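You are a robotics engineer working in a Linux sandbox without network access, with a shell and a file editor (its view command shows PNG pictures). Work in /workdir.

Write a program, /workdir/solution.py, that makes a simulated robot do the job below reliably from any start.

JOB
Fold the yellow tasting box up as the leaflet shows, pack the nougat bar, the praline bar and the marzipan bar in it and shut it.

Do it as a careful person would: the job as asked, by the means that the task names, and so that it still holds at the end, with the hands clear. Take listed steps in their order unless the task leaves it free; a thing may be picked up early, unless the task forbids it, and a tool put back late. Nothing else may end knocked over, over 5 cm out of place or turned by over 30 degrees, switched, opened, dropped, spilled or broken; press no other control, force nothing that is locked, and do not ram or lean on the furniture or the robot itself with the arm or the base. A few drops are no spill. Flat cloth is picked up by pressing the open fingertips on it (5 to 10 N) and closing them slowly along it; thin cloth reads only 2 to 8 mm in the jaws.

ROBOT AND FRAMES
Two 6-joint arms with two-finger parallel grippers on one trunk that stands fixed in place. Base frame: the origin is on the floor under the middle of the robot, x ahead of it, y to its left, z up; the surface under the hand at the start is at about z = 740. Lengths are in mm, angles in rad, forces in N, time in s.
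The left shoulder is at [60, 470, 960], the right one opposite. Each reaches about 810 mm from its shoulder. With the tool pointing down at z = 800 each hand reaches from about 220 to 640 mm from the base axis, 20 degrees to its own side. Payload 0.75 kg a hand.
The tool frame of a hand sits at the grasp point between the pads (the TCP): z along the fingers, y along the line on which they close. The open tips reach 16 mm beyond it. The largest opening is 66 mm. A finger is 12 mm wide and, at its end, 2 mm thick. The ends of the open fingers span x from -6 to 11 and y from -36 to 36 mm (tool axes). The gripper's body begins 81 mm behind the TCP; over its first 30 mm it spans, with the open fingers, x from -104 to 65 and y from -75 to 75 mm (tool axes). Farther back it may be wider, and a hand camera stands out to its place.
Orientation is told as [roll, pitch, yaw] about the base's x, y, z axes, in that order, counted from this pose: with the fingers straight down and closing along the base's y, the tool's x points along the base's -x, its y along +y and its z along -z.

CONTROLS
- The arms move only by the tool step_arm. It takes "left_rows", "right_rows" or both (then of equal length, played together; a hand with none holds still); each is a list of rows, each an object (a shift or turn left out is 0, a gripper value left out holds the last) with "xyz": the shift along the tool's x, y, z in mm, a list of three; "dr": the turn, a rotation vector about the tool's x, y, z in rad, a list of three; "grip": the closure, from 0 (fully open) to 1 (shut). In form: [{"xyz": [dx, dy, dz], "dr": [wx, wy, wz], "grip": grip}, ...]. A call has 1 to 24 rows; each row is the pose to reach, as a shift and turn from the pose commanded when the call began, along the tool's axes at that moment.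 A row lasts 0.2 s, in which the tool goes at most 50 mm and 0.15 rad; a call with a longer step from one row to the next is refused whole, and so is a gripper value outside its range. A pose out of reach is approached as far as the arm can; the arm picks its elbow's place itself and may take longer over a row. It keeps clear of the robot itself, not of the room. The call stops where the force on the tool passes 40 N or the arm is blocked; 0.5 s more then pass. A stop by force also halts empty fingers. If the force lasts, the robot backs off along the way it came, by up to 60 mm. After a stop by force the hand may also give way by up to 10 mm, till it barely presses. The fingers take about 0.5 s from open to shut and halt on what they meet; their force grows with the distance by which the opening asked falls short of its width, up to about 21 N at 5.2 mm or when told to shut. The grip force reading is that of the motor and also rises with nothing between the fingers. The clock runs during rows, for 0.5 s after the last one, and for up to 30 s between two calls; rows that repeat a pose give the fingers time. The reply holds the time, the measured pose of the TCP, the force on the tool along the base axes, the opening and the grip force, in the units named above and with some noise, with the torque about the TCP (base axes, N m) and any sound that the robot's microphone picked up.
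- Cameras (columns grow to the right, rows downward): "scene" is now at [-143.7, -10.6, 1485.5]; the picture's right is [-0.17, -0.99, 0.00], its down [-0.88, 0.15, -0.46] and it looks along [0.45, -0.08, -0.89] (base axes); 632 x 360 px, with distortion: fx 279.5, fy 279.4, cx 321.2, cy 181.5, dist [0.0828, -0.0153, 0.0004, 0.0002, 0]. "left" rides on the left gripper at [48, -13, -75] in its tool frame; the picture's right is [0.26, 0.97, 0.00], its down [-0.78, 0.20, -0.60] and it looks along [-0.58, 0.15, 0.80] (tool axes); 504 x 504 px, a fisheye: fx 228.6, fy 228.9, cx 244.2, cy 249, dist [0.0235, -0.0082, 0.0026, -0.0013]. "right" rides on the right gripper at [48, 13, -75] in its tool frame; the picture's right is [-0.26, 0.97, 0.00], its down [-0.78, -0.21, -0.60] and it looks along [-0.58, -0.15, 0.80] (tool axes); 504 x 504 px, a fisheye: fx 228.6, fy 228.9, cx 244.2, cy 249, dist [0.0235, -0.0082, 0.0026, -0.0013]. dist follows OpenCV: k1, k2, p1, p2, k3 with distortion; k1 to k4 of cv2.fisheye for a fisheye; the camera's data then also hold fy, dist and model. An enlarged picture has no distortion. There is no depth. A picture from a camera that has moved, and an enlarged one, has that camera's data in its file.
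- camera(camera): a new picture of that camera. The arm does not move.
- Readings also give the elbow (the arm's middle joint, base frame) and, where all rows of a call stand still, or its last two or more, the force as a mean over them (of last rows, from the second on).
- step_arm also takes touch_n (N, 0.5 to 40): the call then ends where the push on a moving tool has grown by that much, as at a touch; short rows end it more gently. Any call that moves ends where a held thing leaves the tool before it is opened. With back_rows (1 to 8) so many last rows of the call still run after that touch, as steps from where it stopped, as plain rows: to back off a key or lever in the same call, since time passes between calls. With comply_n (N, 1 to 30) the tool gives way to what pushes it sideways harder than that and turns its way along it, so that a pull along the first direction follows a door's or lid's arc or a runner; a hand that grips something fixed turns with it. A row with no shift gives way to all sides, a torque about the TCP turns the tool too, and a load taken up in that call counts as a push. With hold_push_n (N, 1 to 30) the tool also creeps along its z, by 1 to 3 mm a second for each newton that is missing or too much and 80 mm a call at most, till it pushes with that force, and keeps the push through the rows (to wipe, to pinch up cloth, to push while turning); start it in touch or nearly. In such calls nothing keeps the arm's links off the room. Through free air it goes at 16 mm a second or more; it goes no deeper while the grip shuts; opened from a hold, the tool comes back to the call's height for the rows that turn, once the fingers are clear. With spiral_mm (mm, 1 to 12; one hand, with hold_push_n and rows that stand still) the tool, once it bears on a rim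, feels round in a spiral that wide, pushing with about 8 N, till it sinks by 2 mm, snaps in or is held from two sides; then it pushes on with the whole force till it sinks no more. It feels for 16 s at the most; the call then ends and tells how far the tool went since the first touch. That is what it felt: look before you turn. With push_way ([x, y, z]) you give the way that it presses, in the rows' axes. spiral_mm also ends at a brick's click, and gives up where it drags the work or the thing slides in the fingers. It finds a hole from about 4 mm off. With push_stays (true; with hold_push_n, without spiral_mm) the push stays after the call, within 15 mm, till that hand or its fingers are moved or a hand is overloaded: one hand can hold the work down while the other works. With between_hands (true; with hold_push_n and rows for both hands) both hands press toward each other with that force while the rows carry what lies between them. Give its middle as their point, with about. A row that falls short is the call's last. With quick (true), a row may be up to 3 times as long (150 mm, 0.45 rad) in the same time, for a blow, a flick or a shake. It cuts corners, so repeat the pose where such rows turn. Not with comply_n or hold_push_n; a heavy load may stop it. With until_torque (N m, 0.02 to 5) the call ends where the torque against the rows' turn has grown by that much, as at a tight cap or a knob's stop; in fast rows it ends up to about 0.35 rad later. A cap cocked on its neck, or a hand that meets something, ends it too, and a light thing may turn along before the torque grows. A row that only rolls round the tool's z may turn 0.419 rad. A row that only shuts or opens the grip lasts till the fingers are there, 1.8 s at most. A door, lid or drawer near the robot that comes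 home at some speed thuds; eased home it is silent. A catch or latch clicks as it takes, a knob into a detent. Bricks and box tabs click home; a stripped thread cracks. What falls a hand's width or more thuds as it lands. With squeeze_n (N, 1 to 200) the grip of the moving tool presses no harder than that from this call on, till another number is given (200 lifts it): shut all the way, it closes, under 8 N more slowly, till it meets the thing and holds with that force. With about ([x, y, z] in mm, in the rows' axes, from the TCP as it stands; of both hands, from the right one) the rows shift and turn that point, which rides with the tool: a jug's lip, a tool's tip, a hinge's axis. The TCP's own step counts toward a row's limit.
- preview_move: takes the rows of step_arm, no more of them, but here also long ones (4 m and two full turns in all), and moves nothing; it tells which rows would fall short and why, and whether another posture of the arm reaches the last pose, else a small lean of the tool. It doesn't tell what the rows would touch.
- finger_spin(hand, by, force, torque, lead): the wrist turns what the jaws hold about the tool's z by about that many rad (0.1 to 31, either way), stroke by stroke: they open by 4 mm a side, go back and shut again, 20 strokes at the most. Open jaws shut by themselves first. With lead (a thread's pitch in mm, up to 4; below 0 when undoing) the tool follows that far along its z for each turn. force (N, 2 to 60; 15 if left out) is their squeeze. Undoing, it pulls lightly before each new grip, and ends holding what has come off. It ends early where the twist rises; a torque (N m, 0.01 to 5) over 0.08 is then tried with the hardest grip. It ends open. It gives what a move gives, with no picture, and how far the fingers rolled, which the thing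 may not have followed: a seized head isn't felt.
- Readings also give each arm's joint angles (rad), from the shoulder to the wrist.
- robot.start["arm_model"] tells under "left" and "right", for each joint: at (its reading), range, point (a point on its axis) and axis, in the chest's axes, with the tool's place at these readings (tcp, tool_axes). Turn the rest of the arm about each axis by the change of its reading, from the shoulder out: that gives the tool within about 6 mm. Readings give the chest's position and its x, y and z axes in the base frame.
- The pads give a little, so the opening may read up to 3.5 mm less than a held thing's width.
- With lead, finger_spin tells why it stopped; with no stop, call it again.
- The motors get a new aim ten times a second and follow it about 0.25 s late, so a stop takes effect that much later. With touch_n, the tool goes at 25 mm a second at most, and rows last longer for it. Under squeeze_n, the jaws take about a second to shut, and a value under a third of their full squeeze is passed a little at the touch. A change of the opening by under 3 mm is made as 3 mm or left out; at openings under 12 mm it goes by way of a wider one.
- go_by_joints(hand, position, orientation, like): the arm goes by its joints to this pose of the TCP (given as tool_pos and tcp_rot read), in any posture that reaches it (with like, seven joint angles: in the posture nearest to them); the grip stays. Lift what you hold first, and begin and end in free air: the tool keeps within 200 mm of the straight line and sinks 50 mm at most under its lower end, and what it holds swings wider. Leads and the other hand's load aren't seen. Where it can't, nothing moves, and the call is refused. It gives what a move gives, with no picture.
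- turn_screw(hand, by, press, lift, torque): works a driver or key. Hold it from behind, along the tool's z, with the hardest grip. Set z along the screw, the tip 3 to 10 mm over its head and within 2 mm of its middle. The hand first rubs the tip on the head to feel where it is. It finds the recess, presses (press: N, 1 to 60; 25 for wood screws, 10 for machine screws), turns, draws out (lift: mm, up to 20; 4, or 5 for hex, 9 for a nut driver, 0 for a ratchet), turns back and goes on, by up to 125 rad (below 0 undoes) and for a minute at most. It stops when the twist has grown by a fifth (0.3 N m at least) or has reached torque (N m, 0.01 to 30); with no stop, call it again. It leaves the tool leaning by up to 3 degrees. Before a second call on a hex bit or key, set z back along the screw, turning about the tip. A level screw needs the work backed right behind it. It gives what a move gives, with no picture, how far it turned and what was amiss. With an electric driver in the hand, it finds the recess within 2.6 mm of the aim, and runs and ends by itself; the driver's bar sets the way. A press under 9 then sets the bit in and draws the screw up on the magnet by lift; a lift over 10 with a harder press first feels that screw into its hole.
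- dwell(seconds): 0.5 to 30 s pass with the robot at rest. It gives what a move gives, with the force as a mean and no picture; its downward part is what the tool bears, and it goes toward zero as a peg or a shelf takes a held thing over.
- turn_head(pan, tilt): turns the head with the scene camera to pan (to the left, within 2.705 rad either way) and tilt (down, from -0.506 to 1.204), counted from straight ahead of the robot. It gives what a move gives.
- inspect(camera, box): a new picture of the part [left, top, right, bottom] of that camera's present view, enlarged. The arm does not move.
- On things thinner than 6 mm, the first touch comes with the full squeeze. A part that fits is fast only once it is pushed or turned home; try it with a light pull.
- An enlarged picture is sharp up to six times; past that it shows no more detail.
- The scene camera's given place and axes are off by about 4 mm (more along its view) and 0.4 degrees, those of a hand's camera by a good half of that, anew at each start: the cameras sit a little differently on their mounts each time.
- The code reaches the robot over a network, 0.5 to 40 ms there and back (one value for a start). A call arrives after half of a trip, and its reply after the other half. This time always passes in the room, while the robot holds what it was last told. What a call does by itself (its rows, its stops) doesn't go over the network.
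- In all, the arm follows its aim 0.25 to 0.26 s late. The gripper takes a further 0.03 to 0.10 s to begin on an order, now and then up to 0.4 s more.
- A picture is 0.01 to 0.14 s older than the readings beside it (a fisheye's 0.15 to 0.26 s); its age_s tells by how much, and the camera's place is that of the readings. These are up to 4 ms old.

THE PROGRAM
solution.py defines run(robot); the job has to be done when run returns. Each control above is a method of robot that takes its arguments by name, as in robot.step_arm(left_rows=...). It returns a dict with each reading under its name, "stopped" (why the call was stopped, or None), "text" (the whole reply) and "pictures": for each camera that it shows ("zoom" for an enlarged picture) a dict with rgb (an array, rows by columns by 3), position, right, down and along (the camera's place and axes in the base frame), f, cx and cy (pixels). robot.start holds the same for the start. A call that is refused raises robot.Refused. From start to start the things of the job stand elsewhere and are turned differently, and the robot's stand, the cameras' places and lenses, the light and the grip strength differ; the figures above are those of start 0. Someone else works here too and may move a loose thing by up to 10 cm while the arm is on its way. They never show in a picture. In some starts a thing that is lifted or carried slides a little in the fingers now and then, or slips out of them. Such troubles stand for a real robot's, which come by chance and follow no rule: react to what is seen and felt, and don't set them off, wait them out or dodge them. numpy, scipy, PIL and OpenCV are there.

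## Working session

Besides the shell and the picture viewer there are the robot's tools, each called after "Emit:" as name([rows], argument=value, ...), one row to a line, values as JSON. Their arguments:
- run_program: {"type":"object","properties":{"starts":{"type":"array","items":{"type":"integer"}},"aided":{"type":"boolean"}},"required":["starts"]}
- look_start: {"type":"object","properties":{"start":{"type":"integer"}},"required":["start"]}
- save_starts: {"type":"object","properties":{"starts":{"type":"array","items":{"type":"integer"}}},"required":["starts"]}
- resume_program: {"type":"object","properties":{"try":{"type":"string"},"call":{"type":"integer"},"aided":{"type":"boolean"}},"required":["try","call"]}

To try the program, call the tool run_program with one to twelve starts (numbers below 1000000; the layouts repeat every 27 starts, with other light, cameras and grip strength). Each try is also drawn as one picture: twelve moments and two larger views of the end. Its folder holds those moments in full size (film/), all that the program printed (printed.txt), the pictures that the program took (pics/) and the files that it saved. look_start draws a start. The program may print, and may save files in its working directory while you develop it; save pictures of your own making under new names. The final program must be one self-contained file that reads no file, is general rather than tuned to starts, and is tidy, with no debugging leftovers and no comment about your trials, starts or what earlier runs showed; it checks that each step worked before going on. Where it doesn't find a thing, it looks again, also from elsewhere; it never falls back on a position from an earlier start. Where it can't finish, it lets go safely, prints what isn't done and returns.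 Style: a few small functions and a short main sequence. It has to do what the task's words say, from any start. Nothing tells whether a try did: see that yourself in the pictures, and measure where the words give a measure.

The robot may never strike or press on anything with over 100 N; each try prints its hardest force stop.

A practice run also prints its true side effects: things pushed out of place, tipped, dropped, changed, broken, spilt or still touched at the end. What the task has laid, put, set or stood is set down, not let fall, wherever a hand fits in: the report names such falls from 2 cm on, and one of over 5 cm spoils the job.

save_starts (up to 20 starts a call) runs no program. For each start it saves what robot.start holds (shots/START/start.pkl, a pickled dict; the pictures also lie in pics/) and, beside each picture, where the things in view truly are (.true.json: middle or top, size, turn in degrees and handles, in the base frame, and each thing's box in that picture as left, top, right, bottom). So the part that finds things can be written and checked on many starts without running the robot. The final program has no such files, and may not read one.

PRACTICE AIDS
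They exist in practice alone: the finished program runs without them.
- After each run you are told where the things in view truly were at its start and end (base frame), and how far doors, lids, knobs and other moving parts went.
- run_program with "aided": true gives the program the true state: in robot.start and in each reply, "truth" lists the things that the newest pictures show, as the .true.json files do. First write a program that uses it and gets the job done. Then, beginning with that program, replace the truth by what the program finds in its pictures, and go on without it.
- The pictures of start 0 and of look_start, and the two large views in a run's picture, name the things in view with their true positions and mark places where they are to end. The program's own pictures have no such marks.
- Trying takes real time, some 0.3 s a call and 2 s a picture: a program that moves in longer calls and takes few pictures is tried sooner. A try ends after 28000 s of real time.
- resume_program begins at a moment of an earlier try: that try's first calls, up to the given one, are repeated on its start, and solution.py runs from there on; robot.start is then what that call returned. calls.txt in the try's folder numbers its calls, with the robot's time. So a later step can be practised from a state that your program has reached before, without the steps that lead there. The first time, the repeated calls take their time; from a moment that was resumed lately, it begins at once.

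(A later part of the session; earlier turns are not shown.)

View /workdir/m.png

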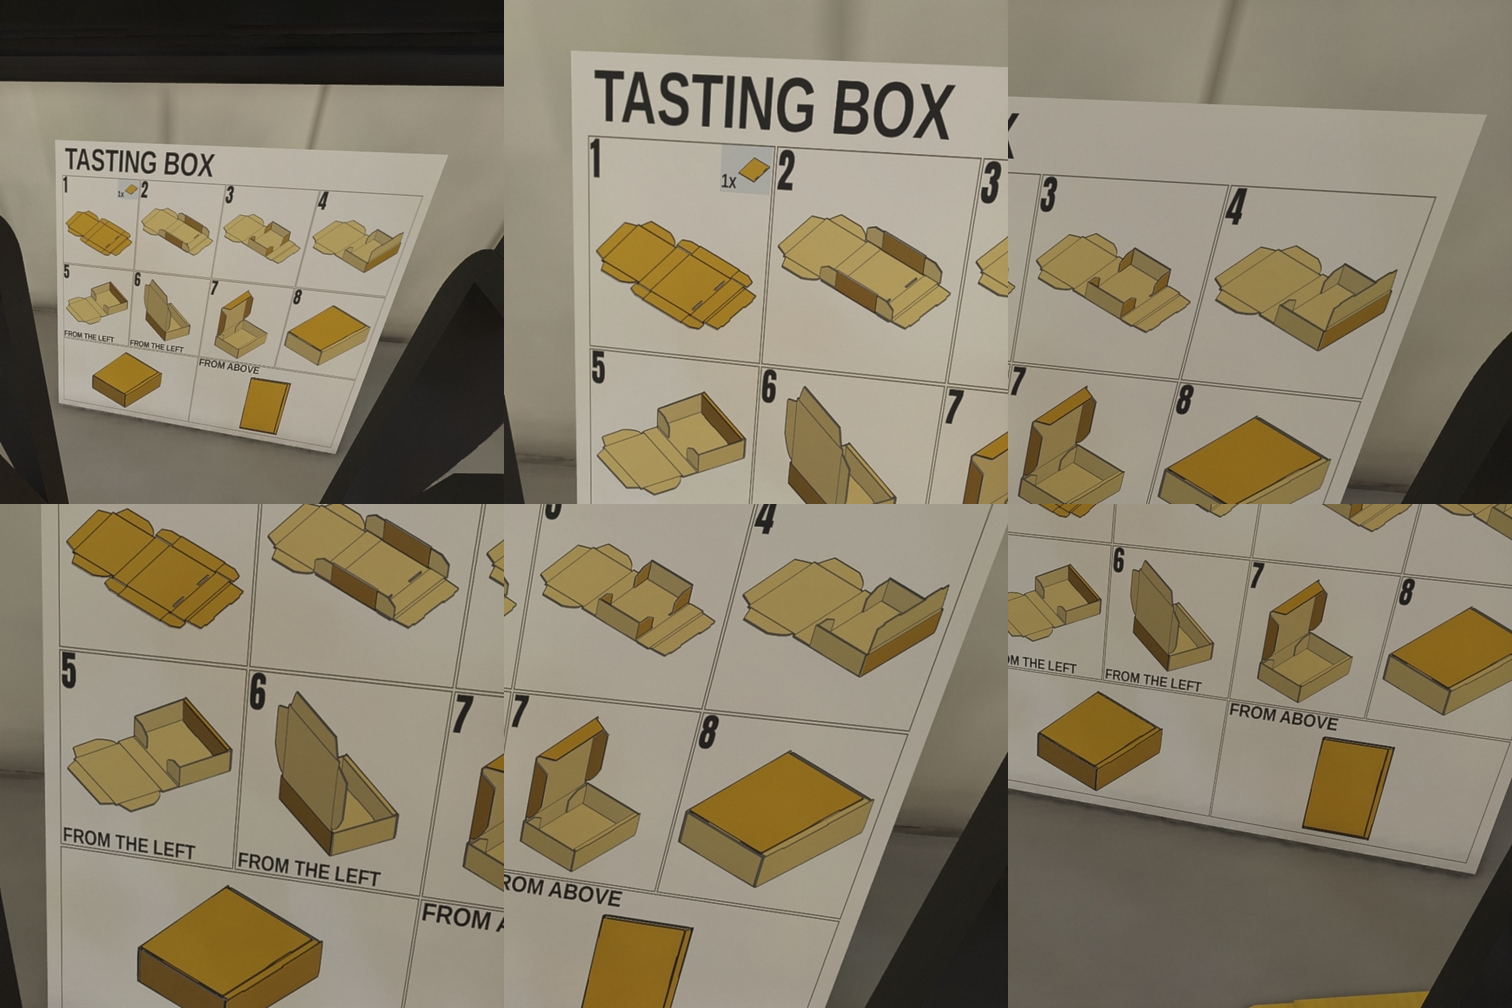

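View /workdir/m2.png

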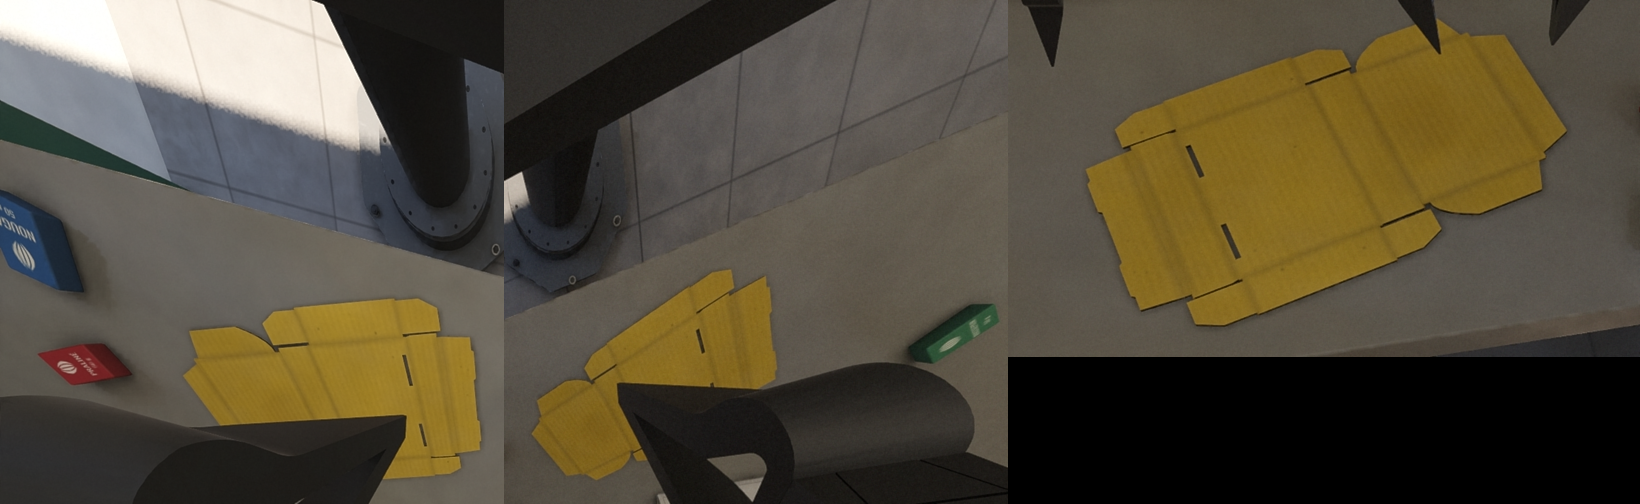

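```bash
cd /workdir; python3 -m pip list 2>/dev/null | head -40
cat > solution.py <<'E'
import numpy as np, time
from scipy.spatial.transform import Rotation as Rot
R0=np.diag([-1.,1,-1])
def pose(r,h):
    return np.array(r[h+'_tool_pos']), Rot.from_euler('xyz',r[h+'_tcp_rot']).as_matrix()@R0
def run(robot):
    r=robot.start
    cmd={h:pose(r,h) for h in('left','right')}
    def go(h,p,R,grip=None,**k):
        p0,Ra=cmd[h]
        d=Ra.T@(np.array(p)-p0); w=Rot.from_matrix(Ra.T@R).as_rotvec()
        n=int(max(np.linalg.norm(d)/30,np.linalg.norm(w)/.1,1)+1)
        rows=[dict(xyz=list(d*i/n),dr=list(w*i/n)) for i in range(1,n+1)]
        if grip is not None:
            for x in rows: x['grip']=grip
        t=time.time()
        r=robot.step_arm(**{h+'_rows':rows},**k)
        cmd[h]=(np.array(p,float),R)
        print('GO',h,p,Rot.from_matrix(R@R0).as_euler('xyz').round(3),'->',r[h+'_tool_pos'],r[h+'_tcp_rot'],r[h+'_ft_force'],r['stopped'],list(r.get('pictures',{})),round(time.time()-t,2))
        return r
    E=lambda *a:Rot.from_euler('xyz',a).as_matrix()@R0
    r=go('right',[330,-420,1000],E(0,0,0))
    print(r['text']); print(list(r))
    r=go('left',[330,420,1000],E(0,0,0))
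    r=robot.turn_head(pan=0.0,tilt=0.9)
    print(r['text']); print(list(r))
    r=robot.camera(camera='scene')
    print(r['text']); print(list(r))
    import sys
    P=r['pictures']['scene']
    def px(p):
        d=np.array(p)-P['position']; z=d@P['along']
        return P['cx']+P['f']*(d@P['right'])/z, P['cy']+P['f']*(d@P['down'])/z
    for p,w in (([465,0,740],75),([440,90,740],52),([490,-90,740],52)):
        u,v=px(p)
        robot.inspect(camera='scene',box=[u-w,v-w*.57,u+w,v+w*.57])
    r=go('left',[400,0,900],E(0,0,0),grip=1)
    u,v=px([400,0,960]); w=80
    robot.inspect(camera='scene',box=[u-w,v-w*.57,u+w,v+w*.57])
    robot.camera(camera='left')
    r=go('left',[400,0,900],E(0,0,-1.57),grip=0)
    robot.inspect(camera='scene',box=[u-w,v-w*.57,u+w,v+w*.57])
    r=go('left',[400,0,900],E(-1.0,0,0),grip=0)
    robot.camera(camera='scene')
    r=go('left',[400,0,900],E(-1.0,0,0)@Rot.from_euler('z',1.57).as_matrix(),grip=1)
    robot.inspect(camera='scene',box=[u-w-20,v-w*.57,u+w-20,v+w*.57])
    r=go('right',[400,-200,900],E(1.2,0,0),grip=0)
    robot.camera(camera='right')
    print(r['text'])
E
```

```text
(no output)
```

Emit:
run_program(starts=[0])

```text
start 0: the program ran to its end; ended at 25 s after 18 calls; force stops 0; side effects: none; picture: runs/003_start0/film.png
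truly, at the start (base frame, mm): yellow tasting box middle [451.0, 51.0, 741.0], turned -165.0 degrees; nougat bar middle [348.0, -268.0, 750.0], turned -109.0 degrees; yellow tasting box inside top [451.0, 49.0, 743.0], turned -165.0 degrees; praline bar middle [462.0, -299.0, 750.0], turned -160.0 degrees; marzipan bar middle [493.0, 418.0, 750.0], turned -143.0 degrees; yellow tasting box inner wall middle [418.0, 170.0, 741.0], turned to 0.0 degrees (shut 90.0, open 0.0); yellow tasting box wall top middle [424.0, 149.0, 741.0], turned to -0.0 degrees (shut 90.0, open 0.0); yellow tasting box front wall middle [429.0, 128.0, 741.0], turned to -0.0 degrees (shut 90.0, open 0.0); yellow tasting box right back ear middle [375.0, -52.0, 741.0], turned to 0.0 degrees (shut 90.0, open 0.0); yellow tasting box right lid wing middle [405.0, -125.0, 741.0], turned to 0.0 degrees (shut 90.0, open 0.0); yellow tasting box right front ear middle [333.0, 102.0, 741.0], turned to -0.0 degrees (shut 90.0, open 0.0); yellow tasting box right side middle [354.0, 24.0, 741.0], turned to 0.0 degrees (shut 90.0, open 0.0); yellow tasting box left front ear middle [526.0, 155.0, 741.0], turned to 0.0 degrees (shut 90.0, open 0.0); yellow tasting box lid middle [492.0, -99.0, 741.0], turned to -0.0 degrees (shut 90.0, open 0.0); yellow tasting box back wall middle [472.0, -27.0, 741.0], turned to -0.0 degrees (shut 90.0, open 0.0); yellow tasting box lid flap middle [510.0, -167.0, 741.0], turned to 0.0 degrees (shut 90.0, open 0.0)
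truly, at the end (base frame, mm): yellow tasting box middle [451.0, 51.0, 741.0], turned -165.0 degrees; nougat bar middle [348.0, -268.0, 750.0], turned -109.0 degrees; yellow tasting box inside top [451.0, 49.0, 743.0], turned -165.0 degrees; praline bar middle [462.0, -299.0, 750.0], turned -160.0 degrees; marzipan bar middle [493.0, 418.0, 750.0], turned -143.0 degrees; yellow tasting box right side middle [354.0, 24.0, 741.0], turned to 0.0 degrees (shut 90.0, open 0.0); yellow tasting box right back ear middle [375.0, -52.0, 741.0], turned to 0.0 degrees (shut 90.0, open 0.0); yellow tasting box back wall middle [472.0, -27.0, 741.0], turned to -0.0 degrees (shut 90.0, open 0.0); yellow tasting box right lid wing middle [405.0, -125.0, 741.0], turned to 0.0 degrees (shut 90.0, open 0.0); yellow tasting box right front ear middle [333.0, 102.0, 741.0], turned to -0.0 degrees (shut 90.0, open 0.0); yellow tasting box front wall middle [429.0, 128.0, 741.0], turned to -0.0 degrees (shut 90.0, open 0.0); yellow tasting box lid middle [492.0, -99.0, 741.0], turned to -0.0 degrees (shut 90.0, open 0.0); yellow tasting box lid flap middle [510.0, -167.0, 741.0], turned to 0.0 degrees (shut 90.0, open 0.0); yellow tasting box wall top middle [424.0, 149.0, 741.0], turned to -0.0 degrees (shut 90.0, open 0.0); yellow tasting box left side middle [547.0, 77.0, 741.0], turned to 0.0 degrees (shut 90.0, open 0.0); yellow tasting box left back ear middle [568.0, 0.0, 741.0], turned to 0.0 degrees (shut 90.0, open 0.0)
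truly, parts that move: yellow tasting box inner wall turns from 90 (shut) to 0 (open) degrees: 0 at the start, 0 to 0 on the way, 0 at the end; yellow tasting box wall top turns from 90 (shut) to 0 (open) degrees: -0 at the start, -0 to -0 on the way, -0 at the end; yellow tasting box front wall turns from 90 (shut) to 0 (open) degrees: -0 at the start, -0 to -0 on the way, -0 at the end; yellow tasting box right back ear turns from 90 (shut) to 0 (open) degrees: 0 at the start, 0 to 0 on the way, 0 at the end; yellow tasting box right lid wing turns from 90 (shut) to 0 (open) degrees: 0 at the start, 0 to 0 on the way, 0 at the end; yellow tasting box right front ear turns from 90 (shut) to 0 (open) degrees: -0 at the start, -0 to -0 on the way, -0 at the end; yellow tasting box right side turns from 90 (shut) to 0 (open) degrees: 0 at the start, 0 to 0 on the way, 0 at the end; yellow tasting box left front ear turns from 90 (shut) to 0 (open) degrees: 0 at the start, 0 to 0 on the way, 0 at the end
: [330.3, 418.5, 997.7]
left_tcp_rot: [-0.005, 0.012, -0.003]
left_ft_force: [8.7, -1.6, 1.4]
left_moment: [0.08, 0.16, 0.02]
left_finger_gap: 66.0
left_finger_force: 0.2
left_joint angles: [0.183, -0.244, 0.0, 2.044, 0.007, 1.354, 0.178]
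left_elbow: [46.2, 473.0, 1265.9]
right_tool_pos: [330.5, -420.8, 998.3]
right_tcp_rot: [0.009, 0.011, 0.003]
right_ft_force: [7.6, 2.9, 3.6]
right_moment: [-0.1, 0.2, 0.0]
right_finger_gap: 66.0
right_finger_force: 0.0
right_joint angles: [0.175, -0.246, 0.0, 2.044, 0.01, 1.354, 0.168]
right_elbow: [44.9, -473.0, 1265.2]
chest position: [0.0, 0.1, 959.9]
chest axes: [[1.0, 0.0, 0.0], [0.0, 1.0, 0.0], [0.0, 0.0, 1.0]]
head pan, tilt: [0.0, 0.899]
['stopped', 'text', 'time_s', 'left_tool_pos', 'left_tcp_rot', 'left_ft_force', 'left_moment', 'left_finger_gap', 'left_finger_force', 'left_joint angles', 'left_elbow', 'right_tool_pos', 'right_tcp_rot', 'right_ft_force', 'right_moment', 'right_finger_gap', 'right_finger_force', 'right_joint angles', 'right_elbow', 'chest position', 'chest axes', 'head pan, tilt', 'pictures']
taken
['stopped', 'text', 'taken', 'pictures']
GO left [400, 0, 900] [0. 0. 0.] -> [402.4, 1.2, 902.9] [-0.002, -0.007, -0.002] [-12.9, 16.0, -2.7] None [] 2.31
GO left [400, 0, 900] [ 0.    0.   -1.57] -> [401.8, 0.7, 903.6] [0.005, 0.004, -1.562] [-12.7, 18.1, -3.1] None [] 2.35
GO left [400, 0, 900] [-1.  0.  0.] -> [400.3, 1.3, 885.8] [-0.981, 0.017, 0.0] [8.8, -7.3, -4.3] None [] 2.92
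GO left [400, 0, 900] [-1.000e-03 -1.000e+00 -1.569e+00] -> [399.2, 1.3, 885.3] [-0.047, -0.981, -1.527] [7.6, -6.3, -6.4] None [] 2.42
GO right [400, -200, 900] [1.2 0.  0. ] -> [396.3, -202.2, 903.6] [1.197, 0.0, 0.0] [-8.2, -2.5, 3.1] None [] 2.01
time_s: 25.3
left_tool_pos: [399.2, 1.4, 885.2]
left_tcp_rot: [-0.043, -0.979, -1.531]
left_ft_force: [7.8, -5.4, -5.4]
left_moment: [-0.15, 0.2, -0.15]
left_finger_gap: 0.0
left_finger_force: 14.6
left_joint angles: [0.726, 0.588, 0.0, 1.625, 1.381, 0.693, -1.869]
left_elbow: [222.0, 327.1, 1176.9]
right_tool_pos: [396.3, -202.2, 903.6]
right_tcp_rot: [1.197, 0.0, 0.0]
right_ft_force: [-8.2, -2.5, 3.1]
right_moment: [-0.27, -0.03, -0.13]
right_finger_gap: 66.0
right_finger_force: 0.1
right_joint angles: [0.239, 0.38, 0.0, 2.119, 1.524, 1.134, -0.874]
right_elbow: [222.1, -431.0, 1217.0]
right joints allow a turn about the tool's z of: [3.84, -2.094]
chest position: [0.0, 0.1, 959.9]
chest axes: [[1.0, 0.0, 0.0], [0.0, 1.0, 0.0], [0.0, 0.0, 1.0]]
head pan, tilt: [0.0, 0.899]
```

```bash
cd /workdir; head -c 1500 runs/003_start0/printed.txt; cat runs/003_start0/calls.txt | cut -c1-150| head -5; ls runs/003_start0/pics; cat > mont.py <<'E'
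import sys,glob
from PIL import Image, ImageDraw
def mont(fs,out='m.png',cols=3,scale=1.0):
    ims=[Image.open(f).convert('RGB') for f in fs]
    ims=[i.resize((int(i.width*scale),int(i.height*scale)),Image.LANCZOS) for i in ims]
    rows=[ims[i:i+cols] for i in range(0,len(ims),cols)]
    W=Image.new('RGB',(max(sum(i.width for i in r) for r in rows),sum(max(i.height for i in r) for r in rows)))
    y=0;k=0
    for r in rows:
        x=0
        for i in r:
            W.paste(i,(x,y)); ImageDraw.Draw(W).text((x+3,y+3),fs[k].split('/')[-1][:-4],fill=(0,255,255)); x+=i.width;k+=1
        y+=max(i.height for i in r)
    W.save(out)
if __name__=='__main__':
    mont(sys.argv[3:],cols=int(sys.argv[1]),scale=float(sys.argv[2]))
E
python3 mont.py 3 1 $(ls runs/003_start0/pics/*.png | grep -v 000_)
```

```text
GO right [330, -420, 1000] [0. 0. 0.] -> [330.5, -419.0, 998.2] [0.007, 0.011, 0.005] [9.7, 1.7, 2.3] None [] 1.84
time_s: 2.8
left_tool_pos: [375.8, 183.6, 996.9]
left_tcp_rot: [0.009, 0.009, -0.002]
left_ft_force: [-2.7, 3.0, -1.6]
left_moment: [-0.09, -0.03, 0.0]
left_finger_gap: 66.0
left_finger_force: 0.0
left_joint angles: [0.737, 0.248, 0.0, 1.456, 0.0, 1.452, 0.733]
left_elbow: [157.0, 382.1, 1236.1]
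right_tool_pos: [330.5, -419.0, 998.2]
right_tcp_rot: [0.007, 0.011, 0.005]
right_ft_force: [9.7, 1.7, 2.3]
right_moment: [-0.1, 0.14, 0.05]
right_finger_gap: 66.0
right_finger_force: 0.0
right_joint angles: [0.18, -0.244, 0.0, 2.042, 0.009, 1.354, 0.171]
right_elbow: [44.9, -473.0, 1265.2]
right joints allow a turn about the tool's z of: [2.793, -3.142]
chest position: [0.0, 0.1, 959.9]
chest axes: [[1.0, 0.0, 0.0], [0.0, 1.0, 0.0], [0.0, 0.0, 1.0]]
head pan, tilt: [-0.166, 1.093]
['stopped', 'text', 'time_s', 'left_tool_pos', 'left_tcp_rot', 'left_ft_force', 'left_moment', 'left_finger_gap', 'left_finger_force', 'left_joint angles', 'left_elbow', 'right_tool_pos', 'right_tcp_rot', 'right_ft_force', 'right_moment', 'right_finger_gap', 'right_finger_force', 'right_joint angles', 'right_elbow', "right joints allow a turn about the tool's z of", 'chest position', 'chest axes', 'head pan, tilt', 'pictures']
GO left [330, 420, 1000] [0. 0. 0.] -> [330.9, 417.7, 997.6] [-0.005, 0.012, -0.003] [9.2, -1.3, 2.6] None [] 1.55
time_s: 6.3
left_tool_pos: [330.3, 418.5, 997.7]
left_t1 2.8 s step_arm
2 5.1 s step_arm
3 6.3 s turn_head
4 6.3 s camera
5 6.4 s inspect
000_left.json
000_left.png
000_right.json
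000_right.png
000_scene.json
000_scene.png
005_scene.json
005_scene.png
006_zoom.json
006_zoom.png
007_zoom.json
007_zoom.png
008_zoom.json
008_zoom.png
010_zoom.json
010_zoom.png
011_left.json
011_left.png
014_zoom.json
014_zoom.png
016_scene.json
016_scene.png
018_zoom.json
018_zoom.png
021_right.json
021_right.png
```

View /workdir/m.png

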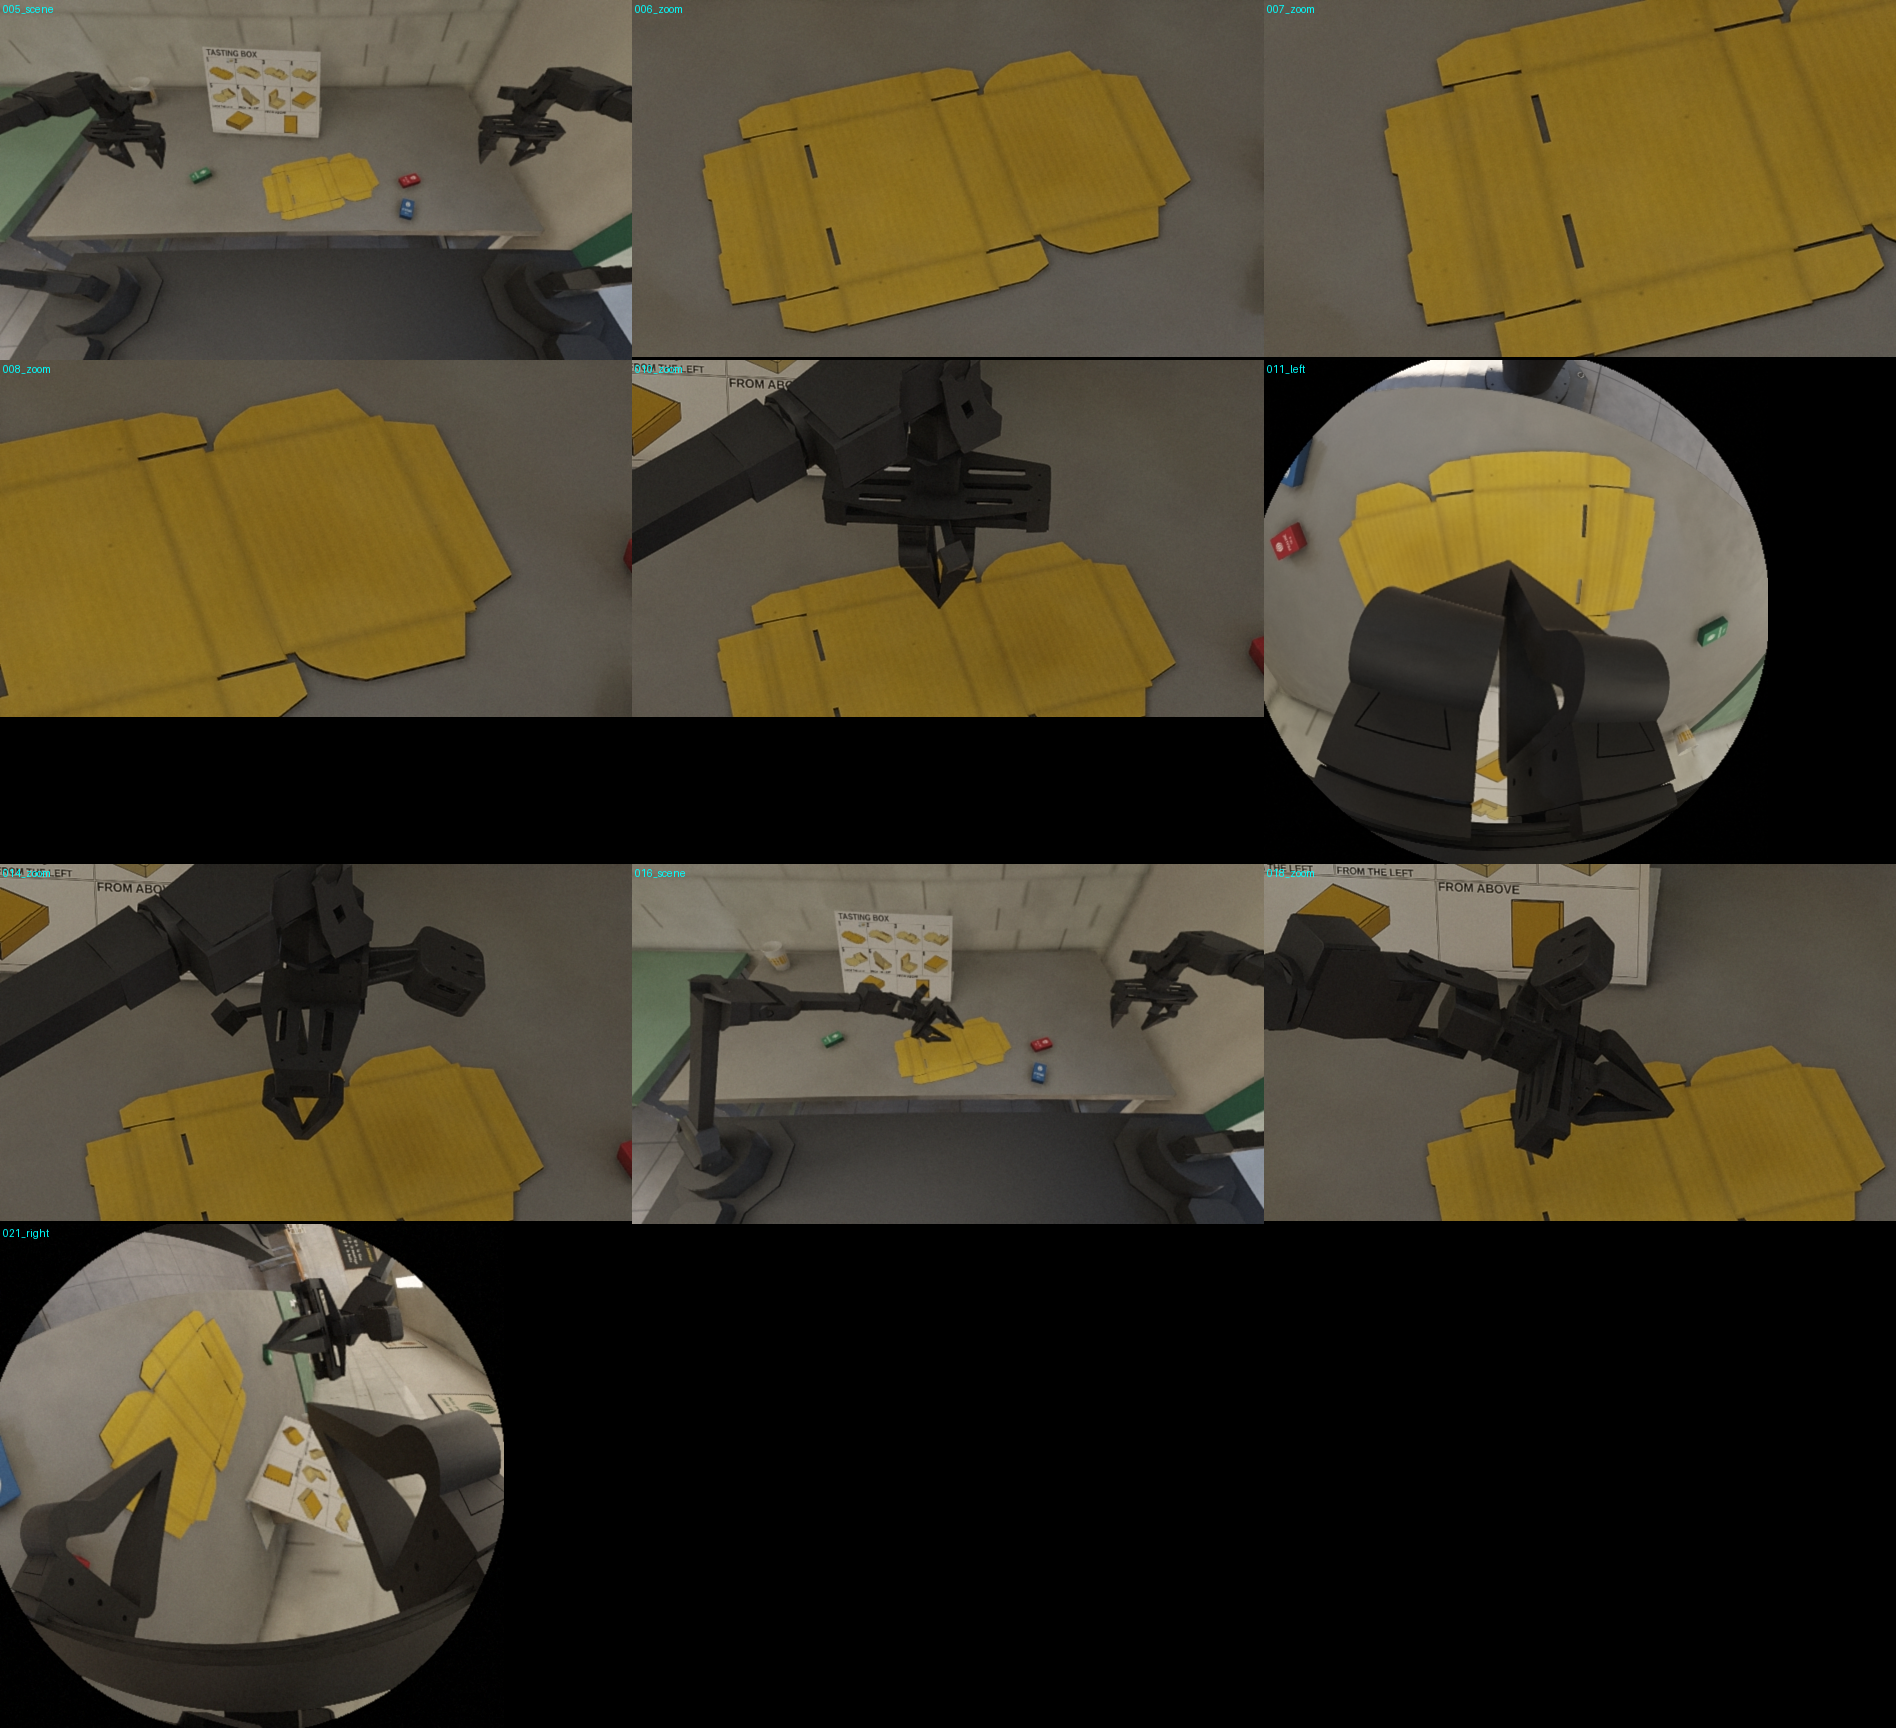

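```bash
cd /workdir; cat > rect.py <<'E'
import json,cv2,numpy as np
def load(f):
    P=json.load(open(f+'.json')); P['rgb']=cv2.imread(f+'.png')[:,:,::-1].copy()
    for k in('position','right','down','along'):P[k]=np.array(P[k])
    return P
def proj(P,X):
    d=X-P['position']; z=d@P['along']
    return np.stack([P['cx']+P['f']*(d@P['right'])/z,P['cy']+P['f']*(d@P['down'])/z],-1)
S=4
ys=np.arange(-165,260,1/S); xs=np.arange(-130,130,1/S)
Y,X=np.meshgrid(ys,xs)
a=np.radians(-164.7)
W=np.stack([451+X*np.cos(a)-Y*np.sin(a),51+X*np.sin(a)+Y*np.cos(a),0*X+742.5],-1)
out=None
for n in (6,7,8):
    P=load(f'runs/003_start0/pics/00{n}_zoom')
    uv=proj(P,W).astype('f4')
    im=cv2.remap(P['rgb'],uv[...,0],uv[...,1],cv2.INTER_CUBIC)
    m=(uv[...,0]>1)&(uv[...,0]<630)&(uv[...,1]>1)&(uv[...,1]<355)
    if out is None: out=im
    else: out[m]=im[m]
out=np.clip(out*1.4,0,255).astype('u1')
cv2.imwrite('rect_raw.png',out[:,:,::-1])
o=out.copy()
for y in range(-160,260,20):
    u=int((y+165)*S); cv2.line(o,(u,0),(u,12),(0,255,255),1); cv2.putText(o,str(y),(u-10,25),0,.4,(0,255,255))
    for x in range(-120,130,20): cv2.circle(o,(u,int((x+130)*S)),1,(0,0,255),-1)
for x in range(-120,130,20):
    v=int((x+130)*S); cv2.putText(o,str(x),(0,v+4),0,.4,(0,255,255))
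cv2.imwrite('m.png',o[:,:,::-1])
E
python3 rect.py
```

```text
(no output)
```

View /workdir/m.png

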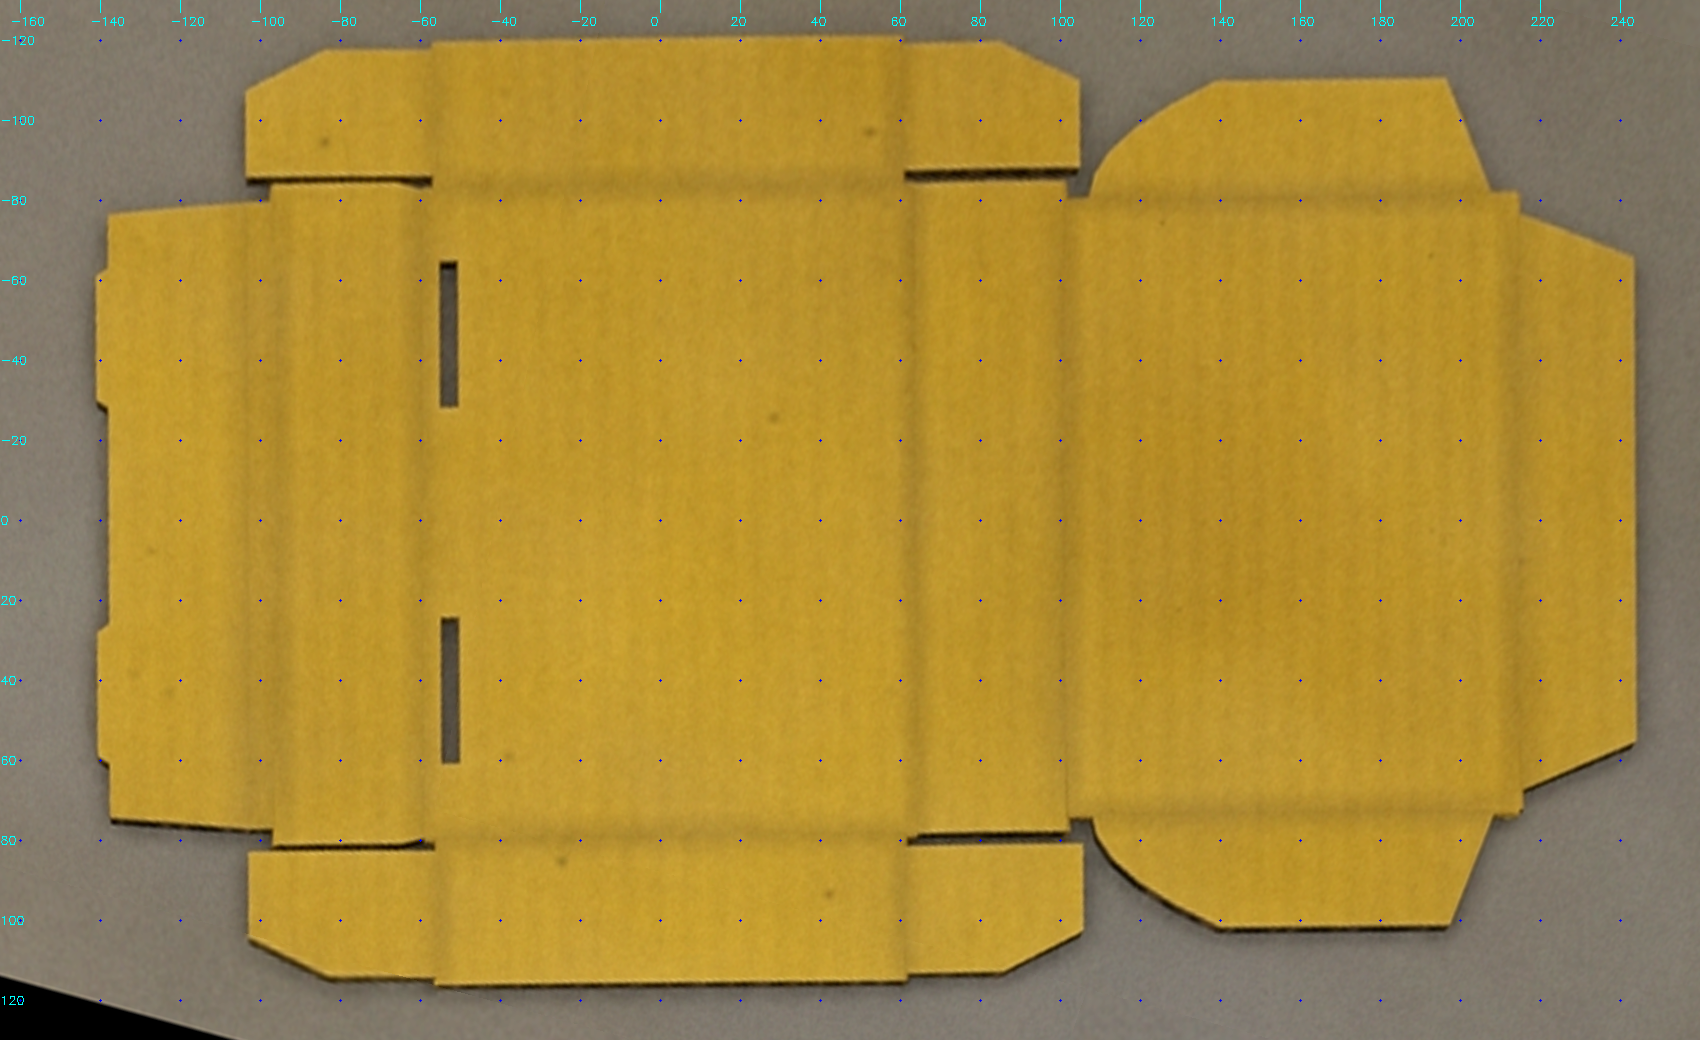

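```bash
cd /workdir
cat > lib0.py <<'E'
import numpy as np, time, pickle, os
from scipy.spatial.transform import Rotation as Rot
np.set_printoptions(precision=1,suppress=True,linewidth=200)
R0=np.diag([-1.,1,-1]); TIP=np.array([0,0,16.])
def rv(v): return Rot.from_rotvec(v).as_matrix()
def lg(R): return Rot.from_matrix(R).as_rotvec()
def aim(z,y):
    z=np.array(z,float); z/=np.linalg.norm(z); y=np.array(y,float); y=y-z*(y@z); y/=np.linalg.norm(y)
    return np.column_stack([np.cross(y,z),y,z])
class Bot:
    def __init__(s,robot,state=None):
        s.robot=robot; s.r=robot.start; s.n=0; s.log={}
        s.cmd={h:s.read(h) for h in('left','right')}
        if state: s.n,s.cmd=state[1],pickle.load(open(state[0],'rb'))[state[1]]
    def call(s,name,**k):
        r=getattr(s.robot,name)(**k); s.n+=1
        if 'left_tool_pos' in r: s.r=r
        if name!='step_arm': s.save()
        return r
    def save(s):
        s.log[s.n]=dict(s.cmd); pickle.dump(s.log,open('state.pkl','wb'))
    def read(s,h):
        R=Rot.from_euler('xyz',s.r[h+'_tcp_rot']).as_matrix()@R0
        return np.array(s.r[h+'_tool_pos'])+R@TIP,R
    def path(s,h,poses,grip=None,mm=30,rad=.1,hold=0,**k):
        pts=[]; p0,Ra=s.cmd[h]
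        for p,R in poses:
            p=np.array(p,float); w=lg(Ra.T@R)
            n=int(np.ceil(max(np.linalg.norm(p-p0)/mm,np.linalg.norm(w)/rad,1e-3)))
            pts+=[(p0+(p-p0)*i/n,Ra@rv(w*i/n)) for i in range(1,n+1)]; p0,Ra=p,R
        pts+=pts[-1:]*hold
        for i in range(0,len(pts),24):
            p0,Ra=s.cmd[h]
            rows=[dict(xyz=(Ra.T@(p-R@TIP-p0+Ra@TIP)).tolist(),dr=lg(Ra.T@R).tolist()) for p,R in pts[i:i+24]]
            if grip is not None:
                for x in rows:x['grip']=grip
            r=s.call('step_arm',**{h+'_rows':rows},**k)
            s.cmd[h]=pts[i:i+24][-1]; s.save()
            if r['stopped']: print('STOP',r['stopped']); break
        for l in r['text'].split('\n'):
            if 'sound' in l or 'heard' in l or 'short' in l: print('  TXT',l)
        return r
    def go(s,h,p,R=None,**k): return s.path(h,[(p,s.cmd[h][1] if R is None else R)],**k)
    def by(s,h,d,**k): return s.go(h,s.cmd[h][0]+d,**k)
    def settle(s,h,p,R,n=3,tol=.7,v=False):
        for i in range(n):
            q,Q=s.read(h)
            if v: print('   settle',q-p,np.degrees(lg(Q@R.T)))
            if np.linalg.norm(q-p)<tol: break
            s.go(h,s.cmd[h][0]+p-q,R@Q.T@s.cmd[h][1])
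    def show(s,h,tag=''):
        q,Q=s.read(h); c,C=s.cmd[h]
        print(f'#{s.n}',tag,h,'at',q,'cmd-at',c-q,np.degrees(lg(C@Q.T)),'F',s.r[h+'_ft_force'],'gap',s.r[h+'_finger_gap'])
    def zoom(s,p,w=70):
        if not hasattr(s,'P'): s.P=s.call('camera',camera='scene')['pictures']['scene']
        P=s.P; d=np.array(p)-P['position']; z=d@P['along']
        u,v=P['cx']+P['f']*(d@P['right'])/z, P['cy']+P['f']*(d@P['down'])/z
        r=s.call('inspect',camera='scene',box=[u-w,v-w*.57,u+w,v+w*.57])
        return s.truth(r)
    def truth(s,r):
        T=r.get('truth')
        if T is None: return
        if isinstance(T,dict): T=T['things']
        o=[]
        for t in T:
            n=t['name'].replace('yellow tasting box','').strip()
            if n=='': o.append(f"BOX {t['centre']} {t['yaw']} tilt {t['tilt']}"); s.box=t
            elif 'now' in t and abs(t['now'])>.5: o.append(f"{n}={t['now']}")
        print(f'#{s.n} truth:','; '.join(o))
        return T
E
cat > e.py <<'E'
def run(robot):
    b=Bot(robot); b.truth(robot.start)
    a=np.radians(-164.7); Rb=rv([0,0,a]); o=np.array([451,51,740.])
    W=lambda *p:o+Rb@np.array(p,float); V=lambda *p:Rb@np.array(p,float)
    b.call('turn_head',pan=0.0,tilt=0.9)
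    RL=aim(V(0,.7,-.7),V(0,-1,0))
    RL=aim(V(0,.7,-.7),V(-1,0,0))
    b.go('left',W(-10,-20,60),RL,grip=1); b.show('left')
    b.go('left',W(-10,-20,20),RL); b.show('left')
    b.settle('left',W(-10,-20,20),RL,n=5,v=True)
    for i in range(12):
        b.by('left',[0,0,-3]); b.show('left')
    b.call('camera',camera='left')
    RR=aim([0,0,-1],V(0,-1,0))
    b.go('right',W(135,0,60),RR,grip=1); b.show('right')
    b.go('right',W(135,0,15),RR); b.show('right')
    b.settle('right',W(135,0,15),RR,n=5,v=True)
    for i in range(10):
        b.by('right',[0,0,-2]); b.show('right')
    b.call('camera',camera='right')
    b.zoom(W(60,0,0))
    for i in range(10):
        b.by('right',V(-3,0,0)); b.show('right')
    b.zoom(W(60,0,0))
    b.call('camera',camera='right')
    for i in range(10):
        b.by('right',V(-1,0,3)); b.show('right')
    b.zoom(W(60,0,0))
    b.call('camera',camera='right')
E
cat lib0.py e.py > solution.py
```

```text
(no output)
```

Emit:
run_program(starts=[0], aided=true)

```text
start 0: the program ran to its end; ended at 49 s after 65 calls; force stops 0; side effects: tasting is still touched; picture: runs/004_start0/film.png
truly, at the start (base frame, mm): yellow tasting box middle [451.0, 51.0, 741.0], turned -165.0 degrees; nougat bar middle [348.0, -268.0, 750.0], turned -109.0 degrees; yellow tasting box inside top [451.0, 49.0, 743.0], turned -165.0 degrees; praline bar middle [462.0, -299.0, 750.0], turned -160.0 degrees; marzipan bar middle [493.0, 418.0, 750.0], turned -143.0 degrees; yellow tasting box inner wall middle [418.0, 170.0, 741.0], turned to 0.0 degrees (shut 90.0, open 0.0); yellow tasting box wall top middle [424.0, 149.0, 741.0], turned to -0.0 degrees (shut 90.0, open 0.0); yellow tasting box front wall middle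 [429.0, 128.0, 741.0], turned to -0.0 degrees (shut 90.0, open 0.0); yellow tasting box right back ear middle [375.0, -52.0, 741.0], turned to 0.0 degrees (shut 90.0, open 0.0); yellow tasting box right lid wing middle [405.0, -125.0, 741.0], turned to 0.0 degrees (shut 90.0, open 0.0); yellow tasting box right front ear middle [333.0, 102.0, 741.0], turned to -0.0 degrees (shut 90.0, open 0.0); yellow tasting box right side middle [354.0, 24.0, 741.0], turned to 0.0 degrees (shut 90.0, open 0.0); yellow tasting box left front ear middle [526.0, 155.0, 741.0], turned to 0.0 degrees (shut 90.0, open 0.0); yellow tasting box lid middle [492.0, -99.0, 741.0], turned to -0.0 degrees (shut 90.0, open 0.0); yellow tasting box back wall middle [472.0, -27.0, 741.0], turned to -0.0 degrees (shut 90.0, open 0.0); yellow tasting box lid flap middle [510.0, -167.0, 741.0], turned to 0.0 degrees (shut 90.0, open 0.0)
truly, at the end (base frame, mm): yellow tasting box middle [451.0, 51.0, 741.0], turned -165.0 degrees; nougat bar middle [348.0, -268.0, 750.0], turned -109.0 degrees; yellow tasting box inside top [451.0, 49.0, 743.0], turned -165.0 degrees; praline bar middle [462.0, -299.0, 750.0], turned -160.0 degrees; marzipan bar middle [493.0, 418.0, 750.0], turned -143.0 degrees; yellow tasting box right side middle [354.0, 24.0, 741.0], turned to 0.0 degrees (shut 90.0, open 0.0); yellow tasting box front wall middle [429.0, 128.0, 741.0], turned to 0.0 degrees (shut 90.0, open 0.0); yellow tasting box wall top middle [424.0, 149.0, 741.0], turned to -0.0 degrees (shut 90.0, open 0.0); yellow tasting box left side middle [547.0, 77.0, 741.0], turned to 0.0 degrees (shut 90.0, open 0.0); yellow tasting box right back ear middle [375.0, -52.0, 741.0], turned to 0.0 degrees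 (shut 90.0, open 0.0); yellow tasting box right front ear middle [333.0, 102.0, 742.0], turned to -0.0 degrees (shut 90.0, open 0.0); yellow tasting box left front ear middle [526.0, 155.0, 742.0], turned to 0.0 degrees (shut 90.0, open 0.0); yellow tasting box inner wall middle [418.0, 170.0, 741.0], turned to -0.0 degrees (shut 90.0, open 0.0); yellow tasting box back wall middle [472.0, -27.0, 741.0], turned to 0.0 degrees (shut 90.0, open 0.0); yellow tasting box left back ear middle [568.0, 0.0, 741.0], turned to 0.0 degrees (shut 90.0, open 0.0); yellow tasting box right lid wing middle [405.0, -125.0, 741.0], turned to 0.0 degrees (shut 90.0, open 0.0)
truly, parts that move: yellow tasting box inner wall turns from 90 (shut) to 0 (open) degrees: 0 at the start, 0 to 0 on the way, -0 at the end; yellow tasting box wall top turns from 90 (shut) to 0 (open) degrees: -0 at the start, -0 to -0 on the way, -0 at the end; yellow tasting box front wall turns from 90 (shut) to 0 (open) degrees: -0 at the start, -0 to -0 on the way, 0 at the end; yellow tasting box right back ear turns from 90 (shut) to 0 (open) degrees: 0 at the start, 0 to 0 on the way, 0 at the end; yellow tasting box right lid wing turns from 90 (shut) to 0 (open) degrees: 0 at the start, 0 to 0 on the way, 0 at the end; yellow tasting box right front ear turns from 90 (shut) to 0 (open) degrees: -0 at the start, -0 to -0 on the way, -0 at the end; yellow tasting box right side turns from 90 (shut) to 0 (open) degrees: 0 at the start, 0 to 0 on the way, 0 at the end; yellow tasting box left front ear turns from 90 (shut) to 0 (open) degrees: 0 at the start, 0 to 0 on the way, 0 at the end
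] gap 0.0
#36  right at [321.7  17.8 749.8] cmd-at [-1.7 -1.8 -6.3] [-0.   0.3  0.2] F [-2.2, -3.5, 3.1] gap 0.0
#37  right at [321.8  17.7 747.6] cmd-at [-1.8 -1.7 -6.1] [-0.   0.3  0.2] F [-1.1, -2.6, 3.8] gap 0.0
#38  right at [321.8  18.1 745.4] cmd-at [-1.8 -2.1 -5.9] [-0.   0.4  0.2] F [-0.9, -2.2, 3.6] gap 0.0
#41 truth: BOX [451.0, 51.0, 741.0] -165.0 tilt 0
#42  right at [322.2  17.3 742.4] cmd-at [ 0.6 -0.6 -2.9] [0.1 0.2 0.3] F [-9.0, -16.7, 2.4] gap 0.0
#43  right at [326.   17.8 743.5] cmd-at [-0.3 -0.3 -4. ] [0.1 0.2 0.2] F [-8.8, -16.0, 2.9] gap 0.0
#44  right at [328.1  18.4 743.6] cmd-at [ 0.5 -0.1 -4.1] [0.1 0.2 0.2] F [-7.7, -15.9, 2.4] gap 0.0
#45  right at [331.8  19.2 743.3] cmd-at [-0.3 -0.1 -3.8] [0.1 0.2 0.2] F [-9.9, -15.6, 2.1] gap 0.0
#46  right at [334.   20.  742.9] cmd-at [ 0.4 -0.1 -3.4] [0.1 0.2 0.2] F [-10.1, -16.0, 2.7] gap 0.0
#47  right at [336.9  21.2 743.3] cmd-at [ 0.4 -0.6 -3.8] [0.1 0.2 0.2] F [-10.2, -16.6, 2.5] gap 0.0
#48  right at [339.7  21.9 742.7] cmd-at [ 0.5 -0.5 -3.2] [0.1 0.2 0.2] F [-10.8, -17.0, 2.7] gap 0.0
#49  right at [342.9  22.6 742.2] cmd-at [ 0.2 -0.4 -2.7] [0.1 0.2 0.3] F [-10.7, -17.9, 1.8] gap 0.0
#50  right at [346.7  23.7 742.8] cmd-at [-0.7 -0.7 -3.3] [0.1 0.2 0.3] F [-11.0, -17.3, 2.0] gap 0.0
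#51  right at [349.3  24.8 742.8] cmd-at [-0.4 -1.  -3.3] [0.1 0.2 0.3] F [-10.6, -17.2, 2.1] gap 0.0
#52 truth: BOX [451.0, 51.0, 741.0] -165.0 tilt 0
#54  right at [349.8  24.6 743.7] cmd-at [ 0.1 -0.5 -1.2] [0.3 0.1 0.2] F [-9.6, -15.3, 2.0] gap 0.0
#55  right at [350.8  25.1 746.7] cmd-at [ 0.1 -0.7 -1.2] [0.3 0.1 0.2] F [-10.3, -16.6, 1.9] gap 0.0
#56  right at [352.   24.2 747.7] cmd-at [-0.2  0.4  0.8] [0.5 0.  0.1] F [-9.5, -14.8, 1.2] gap 0.0
#57  right at [352.7  25.4 751.1] cmd-at [ 0.1 -0.5  0.4] [0.3 0.  0.1] F [-10.0, -17.1, 1.3] gap 0.0
#58  right at [353.1  23.9 751.3] cmd-at [0.7 1.3 3.2] [ 0.6 -0.1  0.2] F [-8.7, -13.6, 0.7] gap 0.0
#59  right at [354.5  23.8 754.1] cmd-at [0.3 1.7 3.4] [ 0.7 -0.1  0.2] F [-9.2, -14.3, 0.3] gap 0.0
#60  right at [353.9  23.1 754.4] cmd-at [1.8 2.6 6.1] [ 0.9 -0.3  0.2] F [-8.4, -13.7, -1.0] gap 0.0
#61  right at [354.9  24.4 758.3] cmd-at [1.7 1.5 5.2] [ 0.8 -0.2  0.2] F [-7.9, -13.8, -0.5] gap 0.0
#62  right at [355.9  23.8 760.4] cmd-at [1.7 2.4 6.1] [ 0.9 -0.3  0.2] F [-7.9, -12.7, 0.2] gap 0.0
#63  right at [357.3  25.9 765. ] cmd-at [1.2 0.6 4.5] [ 0.8 -0.2  0.2] F [-9.5, -14.3, -0.4] gap 0.0
#64 truth: BOX [451.0, 51.0, 741.0] -165.0 tilt 0
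```

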